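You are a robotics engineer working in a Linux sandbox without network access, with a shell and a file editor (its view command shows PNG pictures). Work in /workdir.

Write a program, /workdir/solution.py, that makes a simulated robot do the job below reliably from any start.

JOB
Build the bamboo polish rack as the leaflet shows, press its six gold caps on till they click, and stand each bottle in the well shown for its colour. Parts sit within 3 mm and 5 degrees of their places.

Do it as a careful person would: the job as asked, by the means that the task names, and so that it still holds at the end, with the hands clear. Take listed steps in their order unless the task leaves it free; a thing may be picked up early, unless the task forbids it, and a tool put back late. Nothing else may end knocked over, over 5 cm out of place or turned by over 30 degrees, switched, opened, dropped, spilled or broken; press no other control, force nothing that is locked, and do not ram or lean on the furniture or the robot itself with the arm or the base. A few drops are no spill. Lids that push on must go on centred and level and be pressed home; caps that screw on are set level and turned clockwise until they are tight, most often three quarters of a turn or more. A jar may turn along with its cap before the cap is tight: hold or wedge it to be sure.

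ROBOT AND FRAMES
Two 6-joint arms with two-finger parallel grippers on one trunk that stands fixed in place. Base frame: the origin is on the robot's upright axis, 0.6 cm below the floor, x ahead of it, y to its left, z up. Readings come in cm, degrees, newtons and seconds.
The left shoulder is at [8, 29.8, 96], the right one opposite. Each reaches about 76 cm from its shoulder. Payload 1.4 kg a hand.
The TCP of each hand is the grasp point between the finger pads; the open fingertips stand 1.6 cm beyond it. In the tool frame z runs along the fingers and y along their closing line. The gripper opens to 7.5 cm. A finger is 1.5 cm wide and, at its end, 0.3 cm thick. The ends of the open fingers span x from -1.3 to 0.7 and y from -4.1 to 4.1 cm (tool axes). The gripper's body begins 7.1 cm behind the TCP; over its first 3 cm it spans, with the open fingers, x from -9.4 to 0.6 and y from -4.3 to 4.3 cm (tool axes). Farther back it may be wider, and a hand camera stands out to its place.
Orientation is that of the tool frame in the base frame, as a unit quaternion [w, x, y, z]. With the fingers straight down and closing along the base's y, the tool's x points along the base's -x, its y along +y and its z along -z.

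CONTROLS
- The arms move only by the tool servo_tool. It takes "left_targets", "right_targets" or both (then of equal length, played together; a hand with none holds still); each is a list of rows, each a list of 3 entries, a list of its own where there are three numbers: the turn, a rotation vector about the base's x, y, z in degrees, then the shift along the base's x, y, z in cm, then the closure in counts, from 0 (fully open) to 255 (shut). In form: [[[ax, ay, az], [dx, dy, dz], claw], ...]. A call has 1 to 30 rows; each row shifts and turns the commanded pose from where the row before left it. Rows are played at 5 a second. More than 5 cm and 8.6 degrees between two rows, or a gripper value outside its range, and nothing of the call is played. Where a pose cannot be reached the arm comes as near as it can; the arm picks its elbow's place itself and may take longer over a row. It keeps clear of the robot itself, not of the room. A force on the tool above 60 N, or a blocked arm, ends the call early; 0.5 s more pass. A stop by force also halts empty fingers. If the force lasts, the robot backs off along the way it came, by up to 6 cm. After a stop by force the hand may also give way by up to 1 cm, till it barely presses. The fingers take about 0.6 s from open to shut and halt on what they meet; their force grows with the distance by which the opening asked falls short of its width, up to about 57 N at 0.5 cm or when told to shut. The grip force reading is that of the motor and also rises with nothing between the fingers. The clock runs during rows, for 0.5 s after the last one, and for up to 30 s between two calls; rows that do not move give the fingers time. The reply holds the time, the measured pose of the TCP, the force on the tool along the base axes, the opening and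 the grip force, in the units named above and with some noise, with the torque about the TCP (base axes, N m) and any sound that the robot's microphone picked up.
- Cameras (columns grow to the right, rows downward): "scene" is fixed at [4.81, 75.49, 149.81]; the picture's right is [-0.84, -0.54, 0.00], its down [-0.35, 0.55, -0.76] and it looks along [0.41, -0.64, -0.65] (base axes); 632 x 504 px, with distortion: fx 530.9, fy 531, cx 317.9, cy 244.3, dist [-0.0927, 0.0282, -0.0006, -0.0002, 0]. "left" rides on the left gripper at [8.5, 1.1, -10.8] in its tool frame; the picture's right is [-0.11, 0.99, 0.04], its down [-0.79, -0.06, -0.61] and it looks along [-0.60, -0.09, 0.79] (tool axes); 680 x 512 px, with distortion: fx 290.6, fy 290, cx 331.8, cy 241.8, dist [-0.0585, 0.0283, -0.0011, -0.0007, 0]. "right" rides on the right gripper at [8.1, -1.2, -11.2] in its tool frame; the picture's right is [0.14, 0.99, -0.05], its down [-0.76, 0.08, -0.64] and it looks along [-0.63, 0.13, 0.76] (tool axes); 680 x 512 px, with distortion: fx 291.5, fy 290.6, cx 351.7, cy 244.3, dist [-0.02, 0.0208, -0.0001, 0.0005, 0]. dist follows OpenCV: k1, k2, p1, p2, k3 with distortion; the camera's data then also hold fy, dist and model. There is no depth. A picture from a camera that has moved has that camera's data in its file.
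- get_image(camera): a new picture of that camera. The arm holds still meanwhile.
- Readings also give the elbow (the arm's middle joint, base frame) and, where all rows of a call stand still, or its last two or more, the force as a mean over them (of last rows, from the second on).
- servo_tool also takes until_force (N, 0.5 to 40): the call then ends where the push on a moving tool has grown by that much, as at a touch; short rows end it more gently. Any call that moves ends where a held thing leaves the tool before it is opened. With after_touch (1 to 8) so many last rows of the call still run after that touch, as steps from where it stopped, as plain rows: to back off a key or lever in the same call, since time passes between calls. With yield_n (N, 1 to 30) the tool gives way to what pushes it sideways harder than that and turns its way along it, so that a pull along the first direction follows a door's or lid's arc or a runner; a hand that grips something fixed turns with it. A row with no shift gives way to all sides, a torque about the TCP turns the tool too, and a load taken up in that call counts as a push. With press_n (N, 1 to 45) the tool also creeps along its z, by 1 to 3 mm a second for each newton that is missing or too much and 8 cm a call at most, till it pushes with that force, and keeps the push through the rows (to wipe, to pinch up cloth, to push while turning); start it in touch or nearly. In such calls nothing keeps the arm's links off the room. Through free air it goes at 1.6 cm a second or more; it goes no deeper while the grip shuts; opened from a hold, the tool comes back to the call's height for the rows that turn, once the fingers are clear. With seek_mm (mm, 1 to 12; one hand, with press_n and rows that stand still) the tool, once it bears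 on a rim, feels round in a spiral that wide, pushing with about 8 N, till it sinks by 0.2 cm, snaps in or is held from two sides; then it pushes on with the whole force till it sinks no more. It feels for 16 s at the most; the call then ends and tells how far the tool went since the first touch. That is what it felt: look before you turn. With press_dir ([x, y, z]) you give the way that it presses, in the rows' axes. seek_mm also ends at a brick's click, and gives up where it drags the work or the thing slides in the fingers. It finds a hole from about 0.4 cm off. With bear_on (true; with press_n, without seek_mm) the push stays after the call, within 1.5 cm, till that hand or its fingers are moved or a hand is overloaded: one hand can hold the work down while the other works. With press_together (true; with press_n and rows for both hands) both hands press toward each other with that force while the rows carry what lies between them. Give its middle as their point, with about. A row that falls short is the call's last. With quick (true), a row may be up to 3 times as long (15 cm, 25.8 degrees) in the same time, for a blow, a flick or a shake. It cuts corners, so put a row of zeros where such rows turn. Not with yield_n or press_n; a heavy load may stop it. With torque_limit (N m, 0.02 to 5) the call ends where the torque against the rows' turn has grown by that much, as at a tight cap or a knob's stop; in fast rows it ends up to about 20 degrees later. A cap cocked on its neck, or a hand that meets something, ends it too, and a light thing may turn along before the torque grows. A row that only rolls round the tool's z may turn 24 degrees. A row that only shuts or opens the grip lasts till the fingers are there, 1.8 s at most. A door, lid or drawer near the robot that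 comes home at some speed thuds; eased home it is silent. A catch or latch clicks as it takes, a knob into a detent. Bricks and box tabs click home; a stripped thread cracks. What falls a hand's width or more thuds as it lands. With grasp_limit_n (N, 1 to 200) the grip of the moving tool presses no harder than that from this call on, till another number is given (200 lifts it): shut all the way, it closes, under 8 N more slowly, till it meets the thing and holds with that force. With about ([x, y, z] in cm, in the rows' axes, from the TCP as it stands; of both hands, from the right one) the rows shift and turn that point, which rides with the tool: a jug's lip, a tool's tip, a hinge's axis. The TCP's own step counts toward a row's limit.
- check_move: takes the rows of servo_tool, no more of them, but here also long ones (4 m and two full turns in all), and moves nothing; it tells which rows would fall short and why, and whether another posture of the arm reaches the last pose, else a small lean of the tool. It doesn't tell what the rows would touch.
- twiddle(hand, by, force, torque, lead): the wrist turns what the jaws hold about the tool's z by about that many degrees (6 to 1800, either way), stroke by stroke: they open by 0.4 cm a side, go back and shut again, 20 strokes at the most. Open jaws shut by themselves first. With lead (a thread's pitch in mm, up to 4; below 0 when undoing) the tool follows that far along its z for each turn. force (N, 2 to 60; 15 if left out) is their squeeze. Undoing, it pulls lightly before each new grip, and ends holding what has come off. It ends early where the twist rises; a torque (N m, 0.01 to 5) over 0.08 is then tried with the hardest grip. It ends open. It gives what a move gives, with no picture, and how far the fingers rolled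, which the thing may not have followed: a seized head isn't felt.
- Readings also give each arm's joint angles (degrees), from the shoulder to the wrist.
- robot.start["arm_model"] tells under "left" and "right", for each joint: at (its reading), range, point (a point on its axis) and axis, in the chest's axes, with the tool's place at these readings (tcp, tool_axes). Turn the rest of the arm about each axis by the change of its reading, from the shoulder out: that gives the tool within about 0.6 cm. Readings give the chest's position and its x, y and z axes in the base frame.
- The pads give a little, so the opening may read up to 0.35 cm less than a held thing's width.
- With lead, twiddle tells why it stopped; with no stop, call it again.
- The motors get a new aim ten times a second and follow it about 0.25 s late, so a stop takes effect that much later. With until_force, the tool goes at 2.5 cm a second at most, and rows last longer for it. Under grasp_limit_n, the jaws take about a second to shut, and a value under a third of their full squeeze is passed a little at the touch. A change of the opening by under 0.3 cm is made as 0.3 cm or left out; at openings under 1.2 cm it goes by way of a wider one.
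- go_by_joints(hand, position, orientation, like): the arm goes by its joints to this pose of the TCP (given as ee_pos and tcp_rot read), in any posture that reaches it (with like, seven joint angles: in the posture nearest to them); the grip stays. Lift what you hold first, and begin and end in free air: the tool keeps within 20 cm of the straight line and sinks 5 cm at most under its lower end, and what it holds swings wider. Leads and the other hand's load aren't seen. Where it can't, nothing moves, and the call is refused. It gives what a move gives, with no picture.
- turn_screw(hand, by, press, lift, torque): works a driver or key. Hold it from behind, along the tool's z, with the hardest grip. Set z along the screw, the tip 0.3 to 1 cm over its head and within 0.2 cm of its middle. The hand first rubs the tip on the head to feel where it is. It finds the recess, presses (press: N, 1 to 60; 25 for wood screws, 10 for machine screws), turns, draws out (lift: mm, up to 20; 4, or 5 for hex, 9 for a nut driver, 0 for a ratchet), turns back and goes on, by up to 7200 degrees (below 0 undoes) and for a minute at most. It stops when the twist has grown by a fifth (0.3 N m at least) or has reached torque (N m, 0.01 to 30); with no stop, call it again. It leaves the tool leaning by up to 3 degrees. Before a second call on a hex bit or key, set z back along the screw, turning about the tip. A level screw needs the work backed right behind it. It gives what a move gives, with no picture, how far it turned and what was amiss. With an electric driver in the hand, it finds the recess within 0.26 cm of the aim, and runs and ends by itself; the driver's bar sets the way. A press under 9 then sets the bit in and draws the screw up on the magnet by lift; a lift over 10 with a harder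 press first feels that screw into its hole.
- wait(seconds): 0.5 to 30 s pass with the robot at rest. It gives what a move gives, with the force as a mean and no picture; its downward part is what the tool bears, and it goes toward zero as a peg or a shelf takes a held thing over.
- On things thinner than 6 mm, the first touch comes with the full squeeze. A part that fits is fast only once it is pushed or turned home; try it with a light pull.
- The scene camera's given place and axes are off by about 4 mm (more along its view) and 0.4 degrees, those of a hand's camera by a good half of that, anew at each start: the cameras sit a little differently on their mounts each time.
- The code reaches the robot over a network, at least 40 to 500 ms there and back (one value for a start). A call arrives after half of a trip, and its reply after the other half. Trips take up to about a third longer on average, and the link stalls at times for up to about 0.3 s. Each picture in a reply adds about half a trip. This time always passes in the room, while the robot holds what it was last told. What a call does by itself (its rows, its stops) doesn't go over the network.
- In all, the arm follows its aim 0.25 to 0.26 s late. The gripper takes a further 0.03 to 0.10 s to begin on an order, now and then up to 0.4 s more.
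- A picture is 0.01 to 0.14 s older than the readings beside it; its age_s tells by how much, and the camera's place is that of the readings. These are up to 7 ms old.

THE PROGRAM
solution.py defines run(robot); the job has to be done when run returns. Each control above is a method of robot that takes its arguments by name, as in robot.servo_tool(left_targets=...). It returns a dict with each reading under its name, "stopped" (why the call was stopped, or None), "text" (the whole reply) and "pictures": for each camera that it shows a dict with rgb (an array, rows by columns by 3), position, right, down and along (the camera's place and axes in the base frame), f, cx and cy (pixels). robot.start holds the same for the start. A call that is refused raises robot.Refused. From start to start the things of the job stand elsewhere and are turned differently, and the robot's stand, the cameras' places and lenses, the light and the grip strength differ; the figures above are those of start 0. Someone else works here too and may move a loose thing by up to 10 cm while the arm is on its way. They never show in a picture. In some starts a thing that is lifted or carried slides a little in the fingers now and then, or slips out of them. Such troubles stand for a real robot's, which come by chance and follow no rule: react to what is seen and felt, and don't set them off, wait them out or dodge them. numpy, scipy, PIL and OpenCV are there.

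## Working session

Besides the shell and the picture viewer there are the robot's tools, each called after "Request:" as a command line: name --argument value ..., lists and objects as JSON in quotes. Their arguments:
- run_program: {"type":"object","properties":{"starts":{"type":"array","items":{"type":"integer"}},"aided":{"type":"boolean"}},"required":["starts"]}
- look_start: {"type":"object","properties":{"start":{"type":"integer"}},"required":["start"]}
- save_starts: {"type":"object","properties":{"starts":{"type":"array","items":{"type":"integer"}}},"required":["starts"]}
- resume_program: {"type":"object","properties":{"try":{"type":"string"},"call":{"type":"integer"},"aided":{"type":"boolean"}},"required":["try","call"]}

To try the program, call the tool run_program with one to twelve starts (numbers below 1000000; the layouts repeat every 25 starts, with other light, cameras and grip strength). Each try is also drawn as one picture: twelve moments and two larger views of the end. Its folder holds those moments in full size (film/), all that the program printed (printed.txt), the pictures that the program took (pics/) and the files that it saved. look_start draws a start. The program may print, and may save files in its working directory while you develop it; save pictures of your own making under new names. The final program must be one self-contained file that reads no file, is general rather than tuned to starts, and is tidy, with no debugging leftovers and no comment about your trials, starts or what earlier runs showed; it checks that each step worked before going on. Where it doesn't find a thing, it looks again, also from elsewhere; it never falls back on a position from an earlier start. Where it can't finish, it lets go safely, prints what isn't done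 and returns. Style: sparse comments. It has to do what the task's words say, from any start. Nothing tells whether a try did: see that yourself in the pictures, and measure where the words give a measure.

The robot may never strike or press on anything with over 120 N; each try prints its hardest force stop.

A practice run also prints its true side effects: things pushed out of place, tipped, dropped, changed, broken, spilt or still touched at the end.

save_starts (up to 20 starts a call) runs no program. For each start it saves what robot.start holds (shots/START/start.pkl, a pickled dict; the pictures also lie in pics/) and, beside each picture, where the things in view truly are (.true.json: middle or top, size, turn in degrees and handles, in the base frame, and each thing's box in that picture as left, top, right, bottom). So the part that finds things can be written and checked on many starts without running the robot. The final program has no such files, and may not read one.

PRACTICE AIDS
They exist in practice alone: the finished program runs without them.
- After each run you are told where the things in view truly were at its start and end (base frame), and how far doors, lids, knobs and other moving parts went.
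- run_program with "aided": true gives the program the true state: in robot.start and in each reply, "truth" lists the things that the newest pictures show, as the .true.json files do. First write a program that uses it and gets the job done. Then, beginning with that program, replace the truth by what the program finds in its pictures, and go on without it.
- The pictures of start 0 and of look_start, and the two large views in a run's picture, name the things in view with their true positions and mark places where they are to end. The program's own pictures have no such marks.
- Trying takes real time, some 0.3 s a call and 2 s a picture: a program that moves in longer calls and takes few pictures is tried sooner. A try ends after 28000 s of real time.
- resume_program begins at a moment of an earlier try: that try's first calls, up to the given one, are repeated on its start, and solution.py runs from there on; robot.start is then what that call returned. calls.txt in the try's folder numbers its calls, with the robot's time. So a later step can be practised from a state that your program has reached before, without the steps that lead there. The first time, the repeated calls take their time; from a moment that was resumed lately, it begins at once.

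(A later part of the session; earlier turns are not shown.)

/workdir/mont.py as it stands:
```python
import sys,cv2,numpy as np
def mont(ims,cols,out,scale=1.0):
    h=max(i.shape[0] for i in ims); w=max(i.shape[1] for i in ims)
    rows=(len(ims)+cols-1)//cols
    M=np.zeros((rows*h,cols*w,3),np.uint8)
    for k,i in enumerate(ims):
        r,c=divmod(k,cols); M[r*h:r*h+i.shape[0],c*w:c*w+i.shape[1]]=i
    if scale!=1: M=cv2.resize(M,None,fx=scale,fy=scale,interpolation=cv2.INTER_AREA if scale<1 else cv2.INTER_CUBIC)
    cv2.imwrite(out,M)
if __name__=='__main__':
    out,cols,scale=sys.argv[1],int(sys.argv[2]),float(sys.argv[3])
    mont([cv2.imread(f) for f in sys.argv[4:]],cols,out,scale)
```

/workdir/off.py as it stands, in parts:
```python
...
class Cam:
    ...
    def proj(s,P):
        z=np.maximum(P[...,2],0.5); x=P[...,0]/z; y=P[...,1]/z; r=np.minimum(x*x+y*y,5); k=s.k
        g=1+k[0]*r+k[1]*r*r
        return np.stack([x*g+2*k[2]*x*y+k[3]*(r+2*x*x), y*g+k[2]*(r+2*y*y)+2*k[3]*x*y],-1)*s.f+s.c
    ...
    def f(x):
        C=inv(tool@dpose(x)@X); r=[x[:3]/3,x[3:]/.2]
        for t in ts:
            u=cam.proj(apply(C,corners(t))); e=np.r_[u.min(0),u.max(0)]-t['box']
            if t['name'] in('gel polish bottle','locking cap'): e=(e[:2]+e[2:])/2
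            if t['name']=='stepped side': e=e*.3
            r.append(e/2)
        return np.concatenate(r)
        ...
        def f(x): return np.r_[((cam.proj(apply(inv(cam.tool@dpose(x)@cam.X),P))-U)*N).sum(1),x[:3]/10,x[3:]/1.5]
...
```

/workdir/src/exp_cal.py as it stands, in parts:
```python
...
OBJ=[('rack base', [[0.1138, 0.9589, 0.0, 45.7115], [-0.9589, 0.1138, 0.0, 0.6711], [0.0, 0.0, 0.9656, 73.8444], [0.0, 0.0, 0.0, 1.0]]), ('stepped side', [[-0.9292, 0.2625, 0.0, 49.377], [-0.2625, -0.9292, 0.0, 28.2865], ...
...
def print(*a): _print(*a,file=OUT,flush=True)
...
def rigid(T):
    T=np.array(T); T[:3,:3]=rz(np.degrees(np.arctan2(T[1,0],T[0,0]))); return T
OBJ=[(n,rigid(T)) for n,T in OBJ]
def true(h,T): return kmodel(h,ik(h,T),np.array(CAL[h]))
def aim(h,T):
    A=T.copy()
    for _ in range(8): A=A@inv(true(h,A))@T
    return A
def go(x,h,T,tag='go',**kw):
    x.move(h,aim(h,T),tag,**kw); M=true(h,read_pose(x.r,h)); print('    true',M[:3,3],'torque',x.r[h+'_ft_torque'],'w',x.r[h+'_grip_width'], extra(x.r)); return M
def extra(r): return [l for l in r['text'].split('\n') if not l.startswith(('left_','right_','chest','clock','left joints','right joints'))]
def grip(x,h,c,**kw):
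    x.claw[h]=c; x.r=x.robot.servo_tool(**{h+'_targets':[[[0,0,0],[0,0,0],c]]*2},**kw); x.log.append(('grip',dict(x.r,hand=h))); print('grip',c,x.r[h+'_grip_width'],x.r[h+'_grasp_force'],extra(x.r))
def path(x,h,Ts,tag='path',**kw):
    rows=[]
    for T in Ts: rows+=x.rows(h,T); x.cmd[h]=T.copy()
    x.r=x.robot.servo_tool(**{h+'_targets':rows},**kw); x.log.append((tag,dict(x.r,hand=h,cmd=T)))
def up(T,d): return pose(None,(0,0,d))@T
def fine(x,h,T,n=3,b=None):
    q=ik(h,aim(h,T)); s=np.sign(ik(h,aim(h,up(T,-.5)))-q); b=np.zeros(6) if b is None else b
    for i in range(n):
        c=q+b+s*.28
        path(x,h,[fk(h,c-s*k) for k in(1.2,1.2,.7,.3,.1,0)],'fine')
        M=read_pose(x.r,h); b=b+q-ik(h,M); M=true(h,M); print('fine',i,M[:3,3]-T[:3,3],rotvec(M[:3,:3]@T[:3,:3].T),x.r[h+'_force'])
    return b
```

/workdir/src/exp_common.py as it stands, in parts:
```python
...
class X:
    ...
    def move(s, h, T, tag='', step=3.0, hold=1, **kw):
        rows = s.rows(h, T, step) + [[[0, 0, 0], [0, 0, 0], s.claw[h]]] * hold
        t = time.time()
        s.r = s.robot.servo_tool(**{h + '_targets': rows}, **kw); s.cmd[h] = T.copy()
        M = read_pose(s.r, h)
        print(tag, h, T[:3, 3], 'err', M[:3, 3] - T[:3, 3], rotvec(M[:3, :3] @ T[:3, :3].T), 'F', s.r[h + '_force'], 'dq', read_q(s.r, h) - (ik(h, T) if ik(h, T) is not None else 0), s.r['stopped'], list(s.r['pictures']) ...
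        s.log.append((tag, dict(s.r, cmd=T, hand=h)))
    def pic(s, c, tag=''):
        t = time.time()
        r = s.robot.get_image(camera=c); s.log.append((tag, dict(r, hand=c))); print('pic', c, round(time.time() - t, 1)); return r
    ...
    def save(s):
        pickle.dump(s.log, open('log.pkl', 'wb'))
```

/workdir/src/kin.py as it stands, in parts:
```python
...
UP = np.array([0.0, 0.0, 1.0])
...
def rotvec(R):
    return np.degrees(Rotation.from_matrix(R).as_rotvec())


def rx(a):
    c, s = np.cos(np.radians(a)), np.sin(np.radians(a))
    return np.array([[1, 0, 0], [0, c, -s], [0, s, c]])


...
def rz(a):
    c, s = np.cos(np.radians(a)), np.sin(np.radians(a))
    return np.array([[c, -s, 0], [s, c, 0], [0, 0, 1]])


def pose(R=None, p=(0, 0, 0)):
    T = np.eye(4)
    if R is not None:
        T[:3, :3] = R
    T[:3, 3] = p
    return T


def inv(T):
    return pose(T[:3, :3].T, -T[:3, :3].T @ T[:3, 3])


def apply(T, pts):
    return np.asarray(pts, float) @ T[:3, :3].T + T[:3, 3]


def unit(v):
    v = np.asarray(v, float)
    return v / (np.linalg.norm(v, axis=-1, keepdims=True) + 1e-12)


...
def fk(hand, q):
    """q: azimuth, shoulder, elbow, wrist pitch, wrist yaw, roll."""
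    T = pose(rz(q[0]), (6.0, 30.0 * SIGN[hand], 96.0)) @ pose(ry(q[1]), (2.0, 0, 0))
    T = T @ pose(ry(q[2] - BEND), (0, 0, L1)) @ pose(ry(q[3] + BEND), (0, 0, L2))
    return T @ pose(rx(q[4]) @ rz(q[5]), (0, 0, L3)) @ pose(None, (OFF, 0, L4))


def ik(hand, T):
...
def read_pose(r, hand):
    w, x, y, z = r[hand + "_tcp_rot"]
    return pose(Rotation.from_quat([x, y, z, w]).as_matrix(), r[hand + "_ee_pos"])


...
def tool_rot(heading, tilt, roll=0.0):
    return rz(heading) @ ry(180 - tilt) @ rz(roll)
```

View /workdir/v/m1.png

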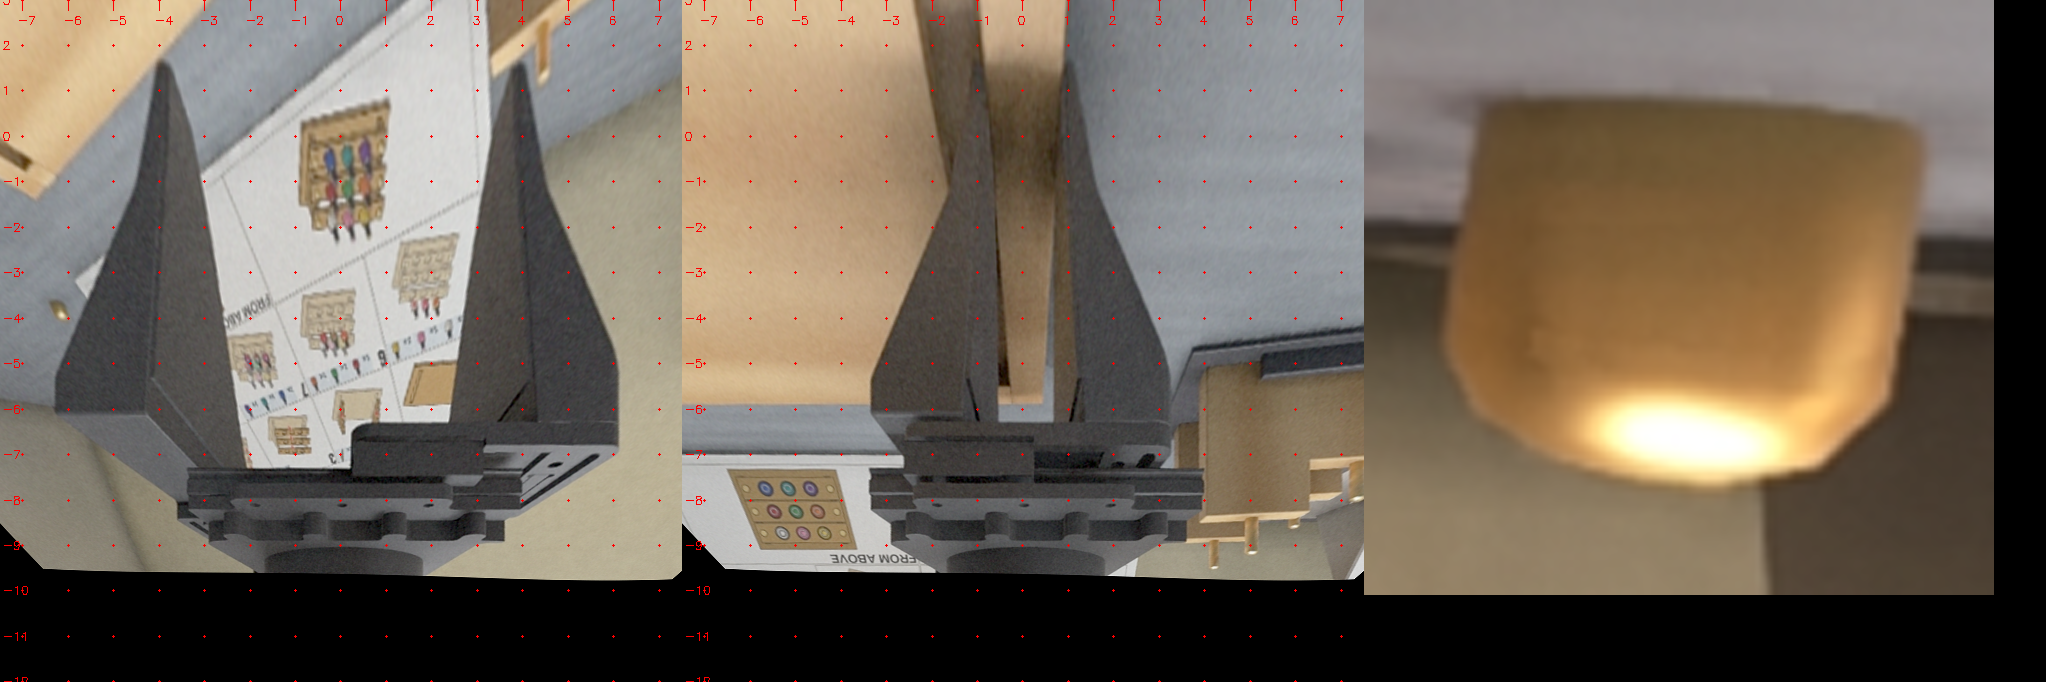

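View /workdir/v/m2.png

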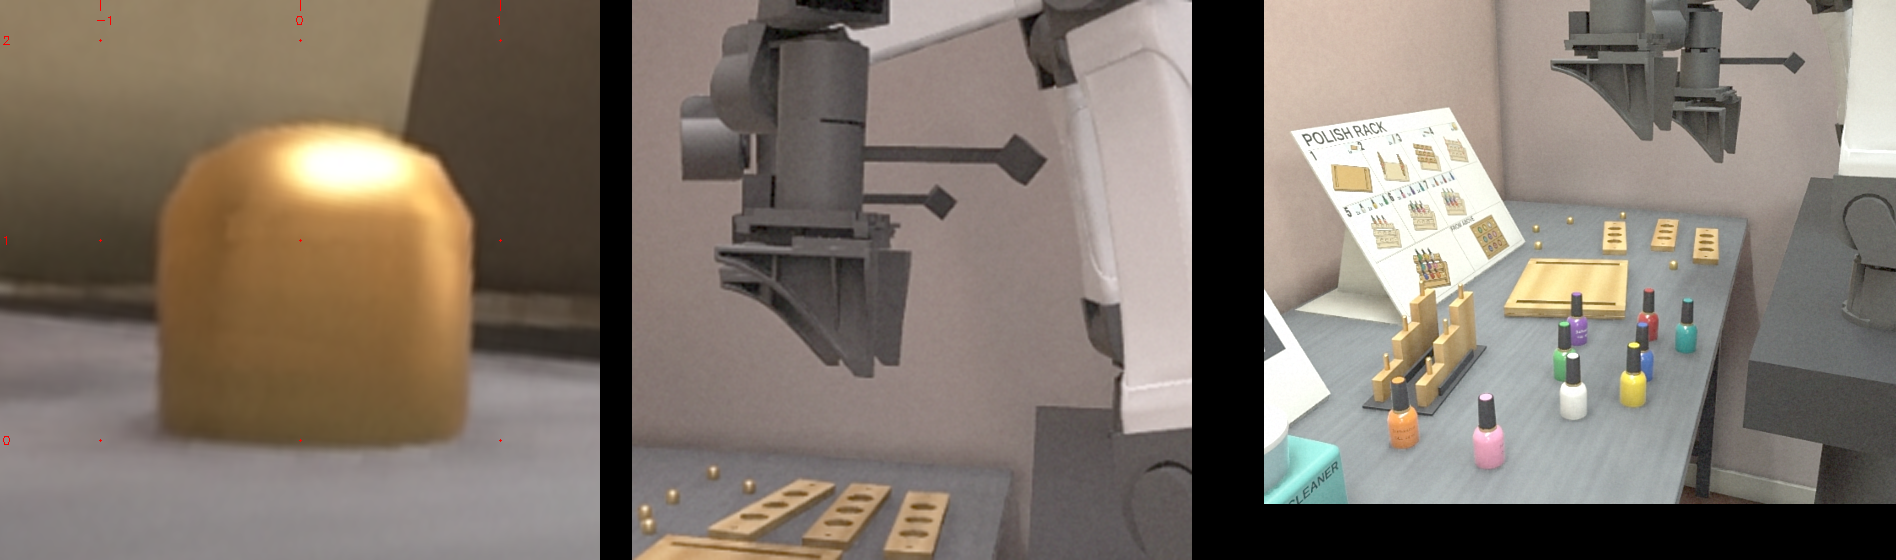

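```bash
cd /workdir
python3 - <<'E'
from off import *
A=[];b=[]
for s,u in((22,(498,362)),(0,(380,460)),(9,(423,422))):
    c=Cam(pickle.load(open(f'shots/{s}/start.pkl','rb'))['pictures']['scene'])
    d=cv2.undistortPoints(np.array([[u]],float),np.array([[c.f[0],0,c.c[0]],[0,c.f[1],c.c[1]],[0,0,1]]),np.array(c.k))[0,0]; d=unit(c.T[:3,:3]@[*d,1]); M=np.eye(3)-np.outer(d,d); A.append(M); b.append(M@c.T[:3,3])
    if s==22: c22=c
P=np.linalg.lstsq(np.vstack(A),np.concatenate(b),rcond=None)[0]; print(P,[(d,c22.proj(apply(inv(c22.T),P-UP*d))) for d in(4,6,8)])
E
cat > src/exp4.py <<'E'
KP = np.array([80, 80, 80, 10, 10, 10.])
def push(h, T, F, at=None):
    q = ik(h, aim(h, T)); T0 = fk(h, q); p = np.zeros(3) if at is None else apply(inv(T), at)
    J = np.array([(apply(fk(h, q + .01 * e), p) - apply(T0, p)) / np.radians(.01) / 100 for e in np.eye(6)])
    return fk(h, q + np.degrees(J @ np.array(F, float) / KP))
def run(robot):
    x = X(robot); B = OBJ[0][1]; h = 'left'
    def say(tag, T, G=np.eye(4)):
        D = inv(T) @ true(h, read_pose(x.r, h)) @ inv(G); print(tag, D[:3, 3], rotvec(D[:3, :3]), x.r[h + '_force'], x.r[h + '_grip_width'], extra(x.r))
    try:
        x.move('right', pose(tool_rot(0, 0), (28, -30, 97)), 'park')
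        T = pose(tool_rot(-36, 20), (44, 0, 88)); go(x, h, T); q = ik(h, x.cmd[h]); p0 = read_pose(x.r, h)[:3, 3]
        J = np.array([(fk(h, q + .01 * e)[:3, 3] - fk(h, q)[:3, 3]) / .01 for e in np.eye(6)[[1, 3, 4]]]).T
        c = 0; L = []
        for d in [.1] * 5 + [.04] * 10 + [-.1] * 5 + [-.04] * 12:
            c += d; path(x, h, [fk(h, q + c * np.array([0, 1, 0, 1, 1, 0]))]); L.append([c, *np.linalg.solve(J, read_pose(x.r, h)[:3, 3] - p0)])
        for i in range(4):
            x.r = robot.wait(seconds=1); L.append([c, *np.linalg.solve(J, read_pose(x.r, h)[:3, 3] - p0)])
        for l in np.array(L).T: print('ramp', *np.round(l * 100).astype(int))
        G = pose(tool_rot(90, 0), (-10.9 * S, -1, 1.6 * S + .9)); T = B @ G
        grip(x, h, 170); go(x, h, up(T, 12)); go(x, h, up(T, 3)); fine(x, h, up(T, 1.5), 2); go(x, h, T, step=.5); grip(x, h, 255)
        D = np.array([-4., -5, 0]); D = np.array([-4.5, -1.5, 0]) * 1.35
        path(x, h, [push(h, pose(None, D * k) @ T, unit(D) * 2.5 + UP * 1) for k in np.linspace(0, 1, 12)]); B = pose(None, D) @ B; say('drag', B, G)
        path(x, h, [aim(h, B @ G)]); say('drag', B, G); x.pic(h, 'rim')
        B = rigid(true(h, read_pose(x.r, h)) @ inv(G)); B[2, 3] = OBJ[0][1][2, 3]; print('base', B[:3, 3], rotvec(B[:3, :3]))
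        path(x, h, [read_pose(x.r, h)]); grip(x, h, 170); go(x, h, up(B @ G, 12)); x.pic(h, 'after')
        G = pose(tool_rot(90, 20), np.array([0, 2.0, 4.6]) * S); T = OBJ[1][1] @ G
        grip(x, h, 160); go(x, h, up(T, 7)); x.pic(h, 'pre'); fine(x, h, up(T, 5.5), 1); x.pic(h, 'pre'); go(x, h, T, step=1); grip(x, h, 255); x.pic(h, 'grip'); say('grip', T)
        go(x, h, up(T, 3), step=.5); x.pic(h, 'lift'); go(x, h, up(T, 8)); x.pic(h, 'lift')
        N = B @ pose(None, (-9.4 * S, 0, .6 * S))
        go(x, h, pose(None, (-5, -8, 9)) @ T); go(x, h, up(N @ G, 9)); x.pic(h, 'hover'); go(x, h, up(N @ G, 2.5)); x.pic(h, 'hover')
        def P(dx, dy, dz, pitch, F, yaw=0):
            O = N @ pose(rz(yaw) @ rx(-pitch), (dx, 7.5 * S + dy, dz)) @ pose(None, (0, -7.5 * S, 0))
            return push(h, O @ G, N[:3, :3] @ F + UP * .65)
        path(x, h, [P(0, -.7, z, 3, (0, 0, 0)) for z in (2, 1.6, 1.3)] + [P(0, -.7, 1, 3, (0, 0, -f)) for f in (0, .7, 1.5)]); say('touch', N, G); x.pic(h, 'touch')
        path(x, h, [P(d, -.7, .6, 3, (0, 0, -1.5)) for d in .9 * np.sin(np.linspace(0, 2 * np.pi, 20))]); say('sweep', N, G); x.pic(h, 'sweep')
        path(x, h, [P(0, -.7, .3, 3, (0, 0, -2), d) for d in 2 * np.sin(np.linspace(0, 2 * np.pi, 12))]); say('yaw', N, G)
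        path(x, h, [P(0, 0, .3, 3, (0, f, -1.5)) for f in (0, .5, 1, 1.5, 2)]); say('back', N, G); x.pic(h, 'back')
        path(x, h, [P(0, 0, 0, p, (0, 1.5, -3)) for p in (3, 2, 1, 0, 0)]); say('down', N, G)
        path(x, h, [P(0, 0, 0, 0, (0, 0, -f)) for f in (3, 6, 6)]); say('seat', N, G); x.pic(h, 'seat')
        path(x, h, [read_pose(x.r, h)]); grip(x, h, 160); x.pic(h, 'open'); x.move(h, up(x.cmd[h], 9), step=1); x.pic(h, 'after'); x.pic('scene')
    finally:
        x.save()
E
cat src/kin.py src/exp_common.py src/exp_cal.py src/exp4.py > solution.py
```

```text
[15.63 43.8  85.71] [(4, array([483.62, 411.06])), (6, array([481.62, 431.87])), (8, array([479.65, 452.17]))]
```

Request:
run_program --starts '[1]' --aided true

```text
start 1: the program ran to its end; ended at 100 s after 85 calls; force stops 0; side effects: none; picture: runs/008_start1/film.png
truly, at the start (base frame, cm): rack base middle [45.7, 0.7, 74.6], turned -83.0 degrees; stepped side middle [49.4, 28.3, 79.1], turned -164.0 degrees; stepped side middle [54.2, 29.6, 79.1], turned -164.0 degrees; bamboo shelf middle [32.1, -25.7, 74.4], turned -81.0 degrees; gel polish bottle middle [30.4, 34.5, 77.2], turned 55.0 degrees; gel polish bottle middle [30.4, 14.8, 77.2], turned 177.0 degrees; gel polish bottle middle [23.0, 19.4, 77.2], turned -110.0 degrees; bamboo shelf middle [41.5, -24.8, 74.4], turned -80.0 degrees; gel polish bottle middle [35.1, 30.7, 77.2], turned -147.0 degrees; gel polish bottle middle [37.9, 23.0, 77.2], turned 145.0 degrees; gel polish bottle middle [25.7, 40.5, 77.2], turned 89.0 degrees; bamboo shelf middle [48.4, -23.7, 74.4], turned -79.0 degrees; gel polish bottle middle [25.0, 24.2, 77.2], turned 152.0 degrees; gel polish bottle middle [32.6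, 24.2, 77.2], turned 56.0 degrees; gel polish bottle middle [22.5, 10.4, 77.2], turned -122.0 degrees; locking cap middle [59.9, -35.9, 74.6], turned -13.0 degrees
truly, at the end (base frame, cm): rack base middle [41.3, -1.0, 74.6], turned -81.0 degrees; stepped side middle [39.8, 7.9, 79.3], turned -81.0 degrees; stepped side middle [54.2, 29.6, 79.1], turned -164.0 degrees; bamboo shelf middle [32.1, -25.7, 74.4], turned -81.0 degrees; gel polish bottle middle [30.4, 34.5, 77.2], turned 55.0 degrees; gel polish bottle middle [30.4, 14.8, 77.2], turned 177.0 degrees; gel polish bottle middle [23.0, 19.4, 77.2], turned -110.0 degrees; bamboo shelf middle [41.5, -24.8, 74.4], turned -80.0 degrees; gel polish bottle middle [35.1, 30.7, 77.2], turned -147.0 degrees; gel polish bottle middle [37.9, 23.0, 77.2], turned 145.0 degrees; gel polish bottle middle [25.7, 40.5, 77.2], turned 89.0 degrees; bamboo shelf middle [48.4, -23.7, 74.4], turned -79.0 degrees; gel polish bottle middle [25.0, 24.2, 77.2], turned 152.0 degrees; gel polish bottle middle [32.6, 24.2, 77.2], turned 56.0 degrees; gel polish bottle middle [22.5, 10.4, 77.2], turned -122.0 degrees; locking cap middle [59.9, -35.9, 74.6], turned -13.0 degrees
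```

```bash
cd /workdir && d=$(ls -d runs/*_start1 | tail -1); echo $d; cat $d/out.txt | grep -v '^go\|^pic\|^    true' | tr -s ' '; python3 mont.py v/m1.png 4 .7 $(ls $d/pics/*.png | tail -10 | sed '3d;6d')
```

```text
runs/008_start1
park right [ 28. -30. 97.] err [ 0.03 -0.03 -0.18] [0.11 0.11 0. ] F [-1.1, -1.2, -1.3] dq [-0.1 0.08 0.32 -0.4 -0.1 -0.2 ] None [] 1.0
ramp 10 20 30 40 50 54 58 62 66 70 74 78 82 86 90 80 70 60 50 40 36 32 28 24 20 16 12 8 4 0 -4 -8 -8 -8 -8 -8
ramp 2 21 17 35 41 46 51 51 51 51 66 66 66 68 66 65 63 52 50 56 57 55 55 55 50 58 58 51 50 47 49 48 45 45 45 45
ramp -6 -19 -20 -21 6 -1 26 25 25 25 39 39 39 40 41 49 35 20 20 -5 -4 -7 -7 -7 -38 -29 -29 -22 -37 -45 -44 -31 -28 -28 -28 -28
ramp -1 12 10 46 58 73 44 56 56 56 60 60 60 79 79 70 85 77 77 64 61 57 57 57 28 46 46 60 33 32 30 18 29 29 29 29
grip 170 2.53 0.0 []
fine 0 [-0.17 -0.04 0.06] [-0.19 -0.28 -0.23] [4.9, -0.9, -0.9]
fine 1 [-0.01 -0.08 -0.01] [-0.1 0.18 0.11] [-5.2, 2.4, 1.8]
grip 255 1.66 50.2 []
drag [-0.21 1.26 0.06] [1.35 0.17 2.42] [7.9, -0.4, -1.6] 1.68 []
drag [-0.08 1.04 0.02] [1.23 0.07 1.95] [6.0, -3.5, 0.5] 1.66 []
base [40.66 -1.15 73.84] [ 0. 0. -81.28]
grip 170 2.46 0.1 []
grip 160 2.76 0.0 []
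fine 0 [-0.06 0.1 0.1 ] [ 0.04 -0.06 0.13] [-0.2, -1.1, 1.3]
grip 255 1.08 50.0 []
grip [-0.11 0.09 -0.18] [-0.31 -0.09 0.1 ] [0.1, 0.2, 2.2] 1.08 []
touch [-0. -0.69 1.51] [-2.72 0.03 -0.14] [-1.7, 1.4, 1.0] 1.08 []
sweep [ 0.13 -0.29 1.43] [-2.07 -0.47 -0.2 ] [-1.5, 1.4, 0.5] 1.08 []
yaw [ 0.11 -0.23 1.32] [-1.47 -0.29 -0.16] [0.5, 0.1, 2.8] 1.08 []
back [0.16 0.84 1.3 ] [-0.82 -0.44 0.41] [-3.4, 1.2, 2.9] 1.08 []
down [0.27 0.76 1.07] [ 1.24 -0.98 0.01] [-1.0, 0.7, 7.2] 1.08 []
seat [0.24 0.69 0.96] [ 1.38 -0.96 -0.2 ] [-3.0, 1.4, 8.0] 1.08 []
grip 160 2.81 0.1 []
 left [41.69 7.67 88.97] err [-0.14 0.1 -0.18] [ 0.46 0.39 -0.16] F [-0.6, -0.4, -0.6] dq [-0.06 0.19 0.14 0.26 -0.2 0.1 ] None [] 1.9
```

View /workdir/v/m1.png

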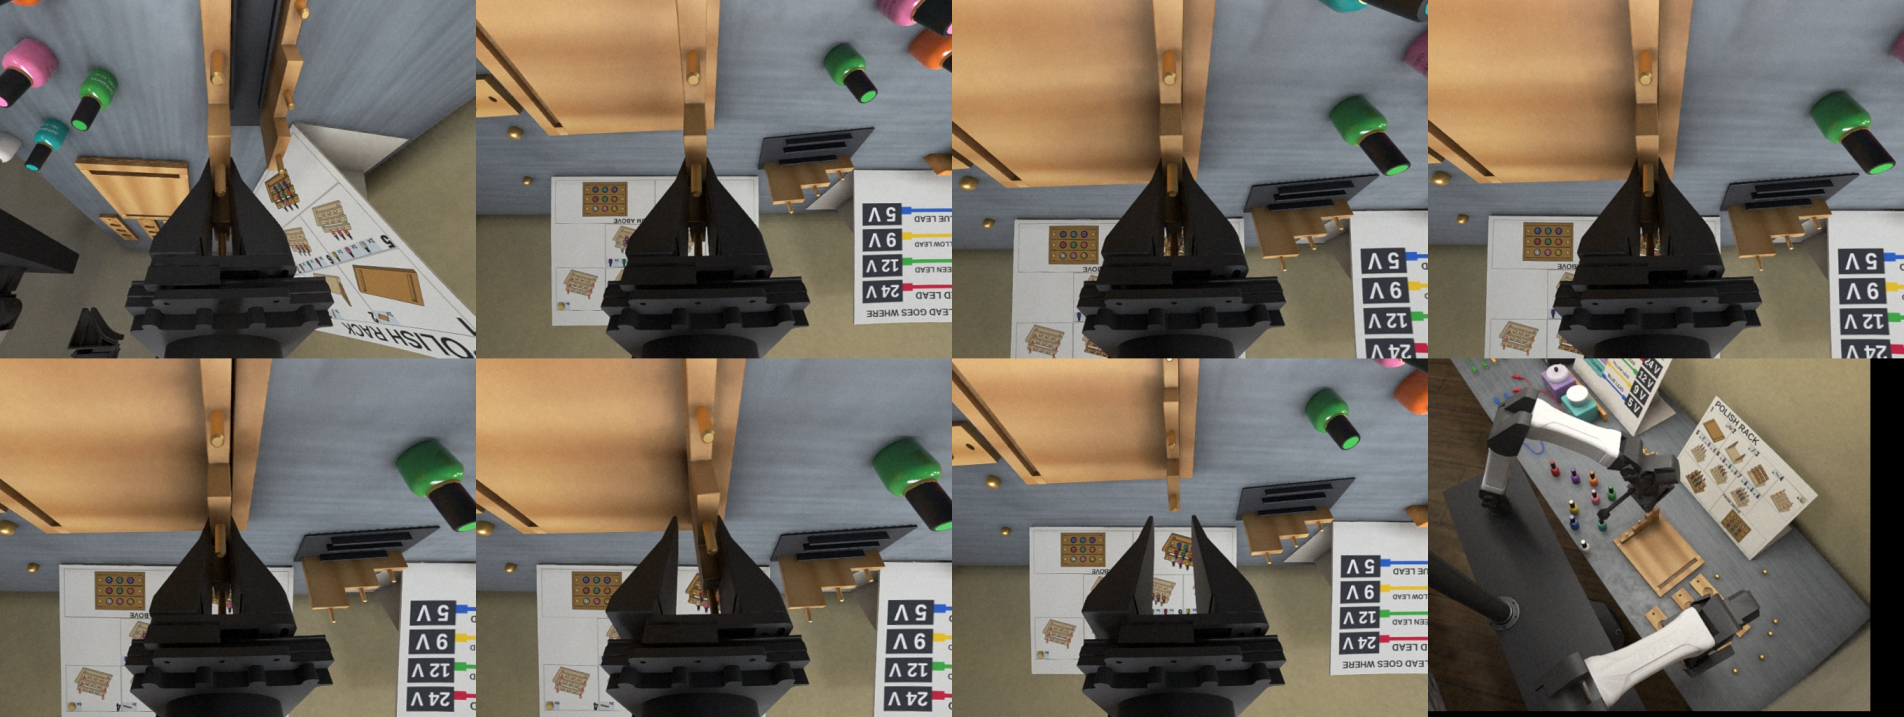

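```bash
cd /workdir && ls && cat src/kin.py && cat src/exp_common.py
```

```text
mkcal.py
mont.py
off.py
pics
runs
shots
solution.py
src
start0
t1.py
t10.py
t2.py
t3.py
t4.py
t5.py
t6.py
t7.py
t8.py
t9.py
tab.py
v
import numpy as np
import cv2
from scipy.spatial.transform import Rotation

UP = np.array([0.0, 0.0, 1.0])
SIGN = {"left": 1.0, "right": -1.0}


def rot(v):
    return cv2.Rodrigues(np.radians(np.asarray(v, float)))[0]


def rotvec(R):
    return np.degrees(Rotation.from_matrix(R).as_rotvec())


def rx(a):
    c, s = np.cos(np.radians(a)), np.sin(np.radians(a))
    return np.array([[1, 0, 0], [0, c, -s], [0, s, c]])


def ry(a):
    c, s = np.cos(np.radians(a)), np.sin(np.radians(a))
    return np.array([[c, 0, s], [0, 1, 0], [-s, 0, c]])


def rz(a):
    c, s = np.cos(np.radians(a)), np.sin(np.radians(a))
    return np.array([[c, -s, 0], [s, c, 0], [0, 0, 1]])


def pose(R=None, p=(0, 0, 0)):
    T = np.eye(4)
    if R is not None:
        T[:3, :3] = R
    T[:3, 3] = p
    return T


def inv(T):
    return pose(T[:3, :3].T, -T[:3, :3].T @ T[:3, 3])


def apply(T, pts):
    return np.asarray(pts, float) @ T[:3, :3].T + T[:3, 3]


def unit(v):
    v = np.asarray(v, float)
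    return v / (np.linalg.norm(v, axis=-1, keepdims=True) + 1e-12)


def wrap(a, period=360.0):
    return (a + period / 2) % period - period / 2


L1, L2, L3, L4, OFF, BEND = 26.4, 25.23, 7.39, 16.66, 4.42, 13.76


def fk(hand, q):
    """q: azimuth, shoulder, elbow, wrist pitch, wrist yaw, roll."""
    T = pose(rz(q[0]), (6.0, 30.0 * SIGN[hand], 96.0)) @ pose(ry(q[1]), (2.0, 0, 0))
    T = T @ pose(ry(q[2] - BEND), (0, 0, L1)) @ pose(ry(q[3] + BEND), (0, 0, L2))
    return T @ pose(rx(q[4]) @ rz(q[5]), (0, 0, L3)) @ pose(None, (OFF, 0, L4))


def ik(hand, T):
    w = apply(T, (-OFF, 0, -L4)) - (6.0, 30.0 * SIGN[hand], 96.0)
    az = np.degrees(np.arctan2(w[1], w[0]))
    M = rz(-az) @ T[:3, :3]
    yaw = np.degrees(np.arcsin(-M[1, 2]))
    pitch = np.degrees(np.arctan2(M[0, 2], M[2, 2])) % 360
    roll = np.degrees(np.arctan2(M[1, 0], M[1, 1]))
    r = np.hypot(w[0], w[1]) - 2.0 - L3 * np.sin(np.radians(pitch))
    z = w[2] - L3 * np.cos(np.radians(pitch))
    d = np.hypot(r, z)
    c = (d * d - L1 * L1 - L2 * L2) / (2 * L1 * L2)
    if abs(c) >= 1:
        return None
    e = np.arccos(c)
    sh = np.degrees(np.arctan2(r, z) - np.arctan2(L2 * np.sin(e), L1 + L2 * np.cos(e)))
    el = np.degrees(e) + BEND
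    return np.array([az, sh, el, pitch - sh - el, yaw, roll])


def read_pose(r, hand):
    w, x, y, z = r[hand + "_tcp_rot"]
    return pose(Rotation.from_quat([x, y, z, w]).as_matrix(), r[hand + "_ee_pos"])


def read_q(r, hand):
    a, s = r[hand + "_joint angles"], SIGN[hand]
    return np.array([-s * a[0], a[1], a[3], a[4], -s * (a[5] - 90), -s * a[6]])


def tool_rot(heading, tilt, roll=0.0):
    return rz(heading) @ ry(180 - tilt) @ rz(roll)
import pickle, time, os
np.set_printoptions(precision=2, suppress=True, linewidth=160)
class X:
    def __init__(s, robot):
        s.robot = robot; s.r = robot.start; s.log = [('start', robot.start)]
        s.cmd = {h: read_pose(s.r, h) for h in SIGN}; s.claw = {h: 0 for h in SIGN}
    def rows(s, h, T, step=3.0, turn=6.0):
        dp = T[:3, 3] - s.cmd[h][:3, 3]; dr = rotvec(T[:3, :3] @ s.cmd[h][:3, :3].T)
        n = int(max(1, np.ceil(np.linalg.norm(dp) / step), np.ceil(np.linalg.norm(dr) / turn)))
        return [[list(dr / n), list(dp / n), s.claw[h]]] * n
    def move(s, h, T, tag='', step=3.0, hold=1, **kw):
        rows = s.rows(h, T, step) + [[[0, 0, 0], [0, 0, 0], s.claw[h]]] * hold
        t = time.time()
        s.r = s.robot.servo_tool(**{h + '_targets': rows}, **kw); s.cmd[h] = T.copy()
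        M = read_pose(s.r, h)
        print(tag, h, T[:3, 3], 'err', M[:3, 3] - T[:3, 3], rotvec(M[:3, :3] @ T[:3, :3].T), 'F', s.r[h + '_force'], 'dq', read_q(s.r, h) - (ik(h, T) if ik(h, T) is not None else 0), s.r['stopped'], list(s.r['pictures']), round(time.time() - t, 1))
        s.log.append((tag, dict(s.r, cmd=T, hand=h)))
    def pic(s, c, tag=''):
        t = time.time()
        r = s.robot.get_image(camera=c); s.log.append((tag, dict(r, hand=c))); print('pic', c, round(time.time() - t, 1)); return r
    def view(s, h, P, tilt, dist, roll=0, dh=0, ang=22, tag='view'):
        P = np.array(P, float)
        hd = np.degrees(np.arctan2(P[1] - 30 * SIGN[h], P[0] - 6)) + dh
        R = tool_rot(hd, tilt, roll)
        cam = P - dist * R @ np.array([-np.sin(np.radians(ang)), 0, np.cos(np.radians(ang))])
        T = pose(R, cam - R @ np.array([8.3, 0, -10.8]))
        q = ik(h, T)
        if q is None or abs(q[3]) > 86 or T[2, 3] < 88:
            print('skip', P, T[:3, 3], q); return
        s.move(h, T, tag)
        if h not in s.r['pictures']: s.pic(h, tag)
    def save(s):
        pickle.dump(s.log, open('log.pkl', 'wb'))
```

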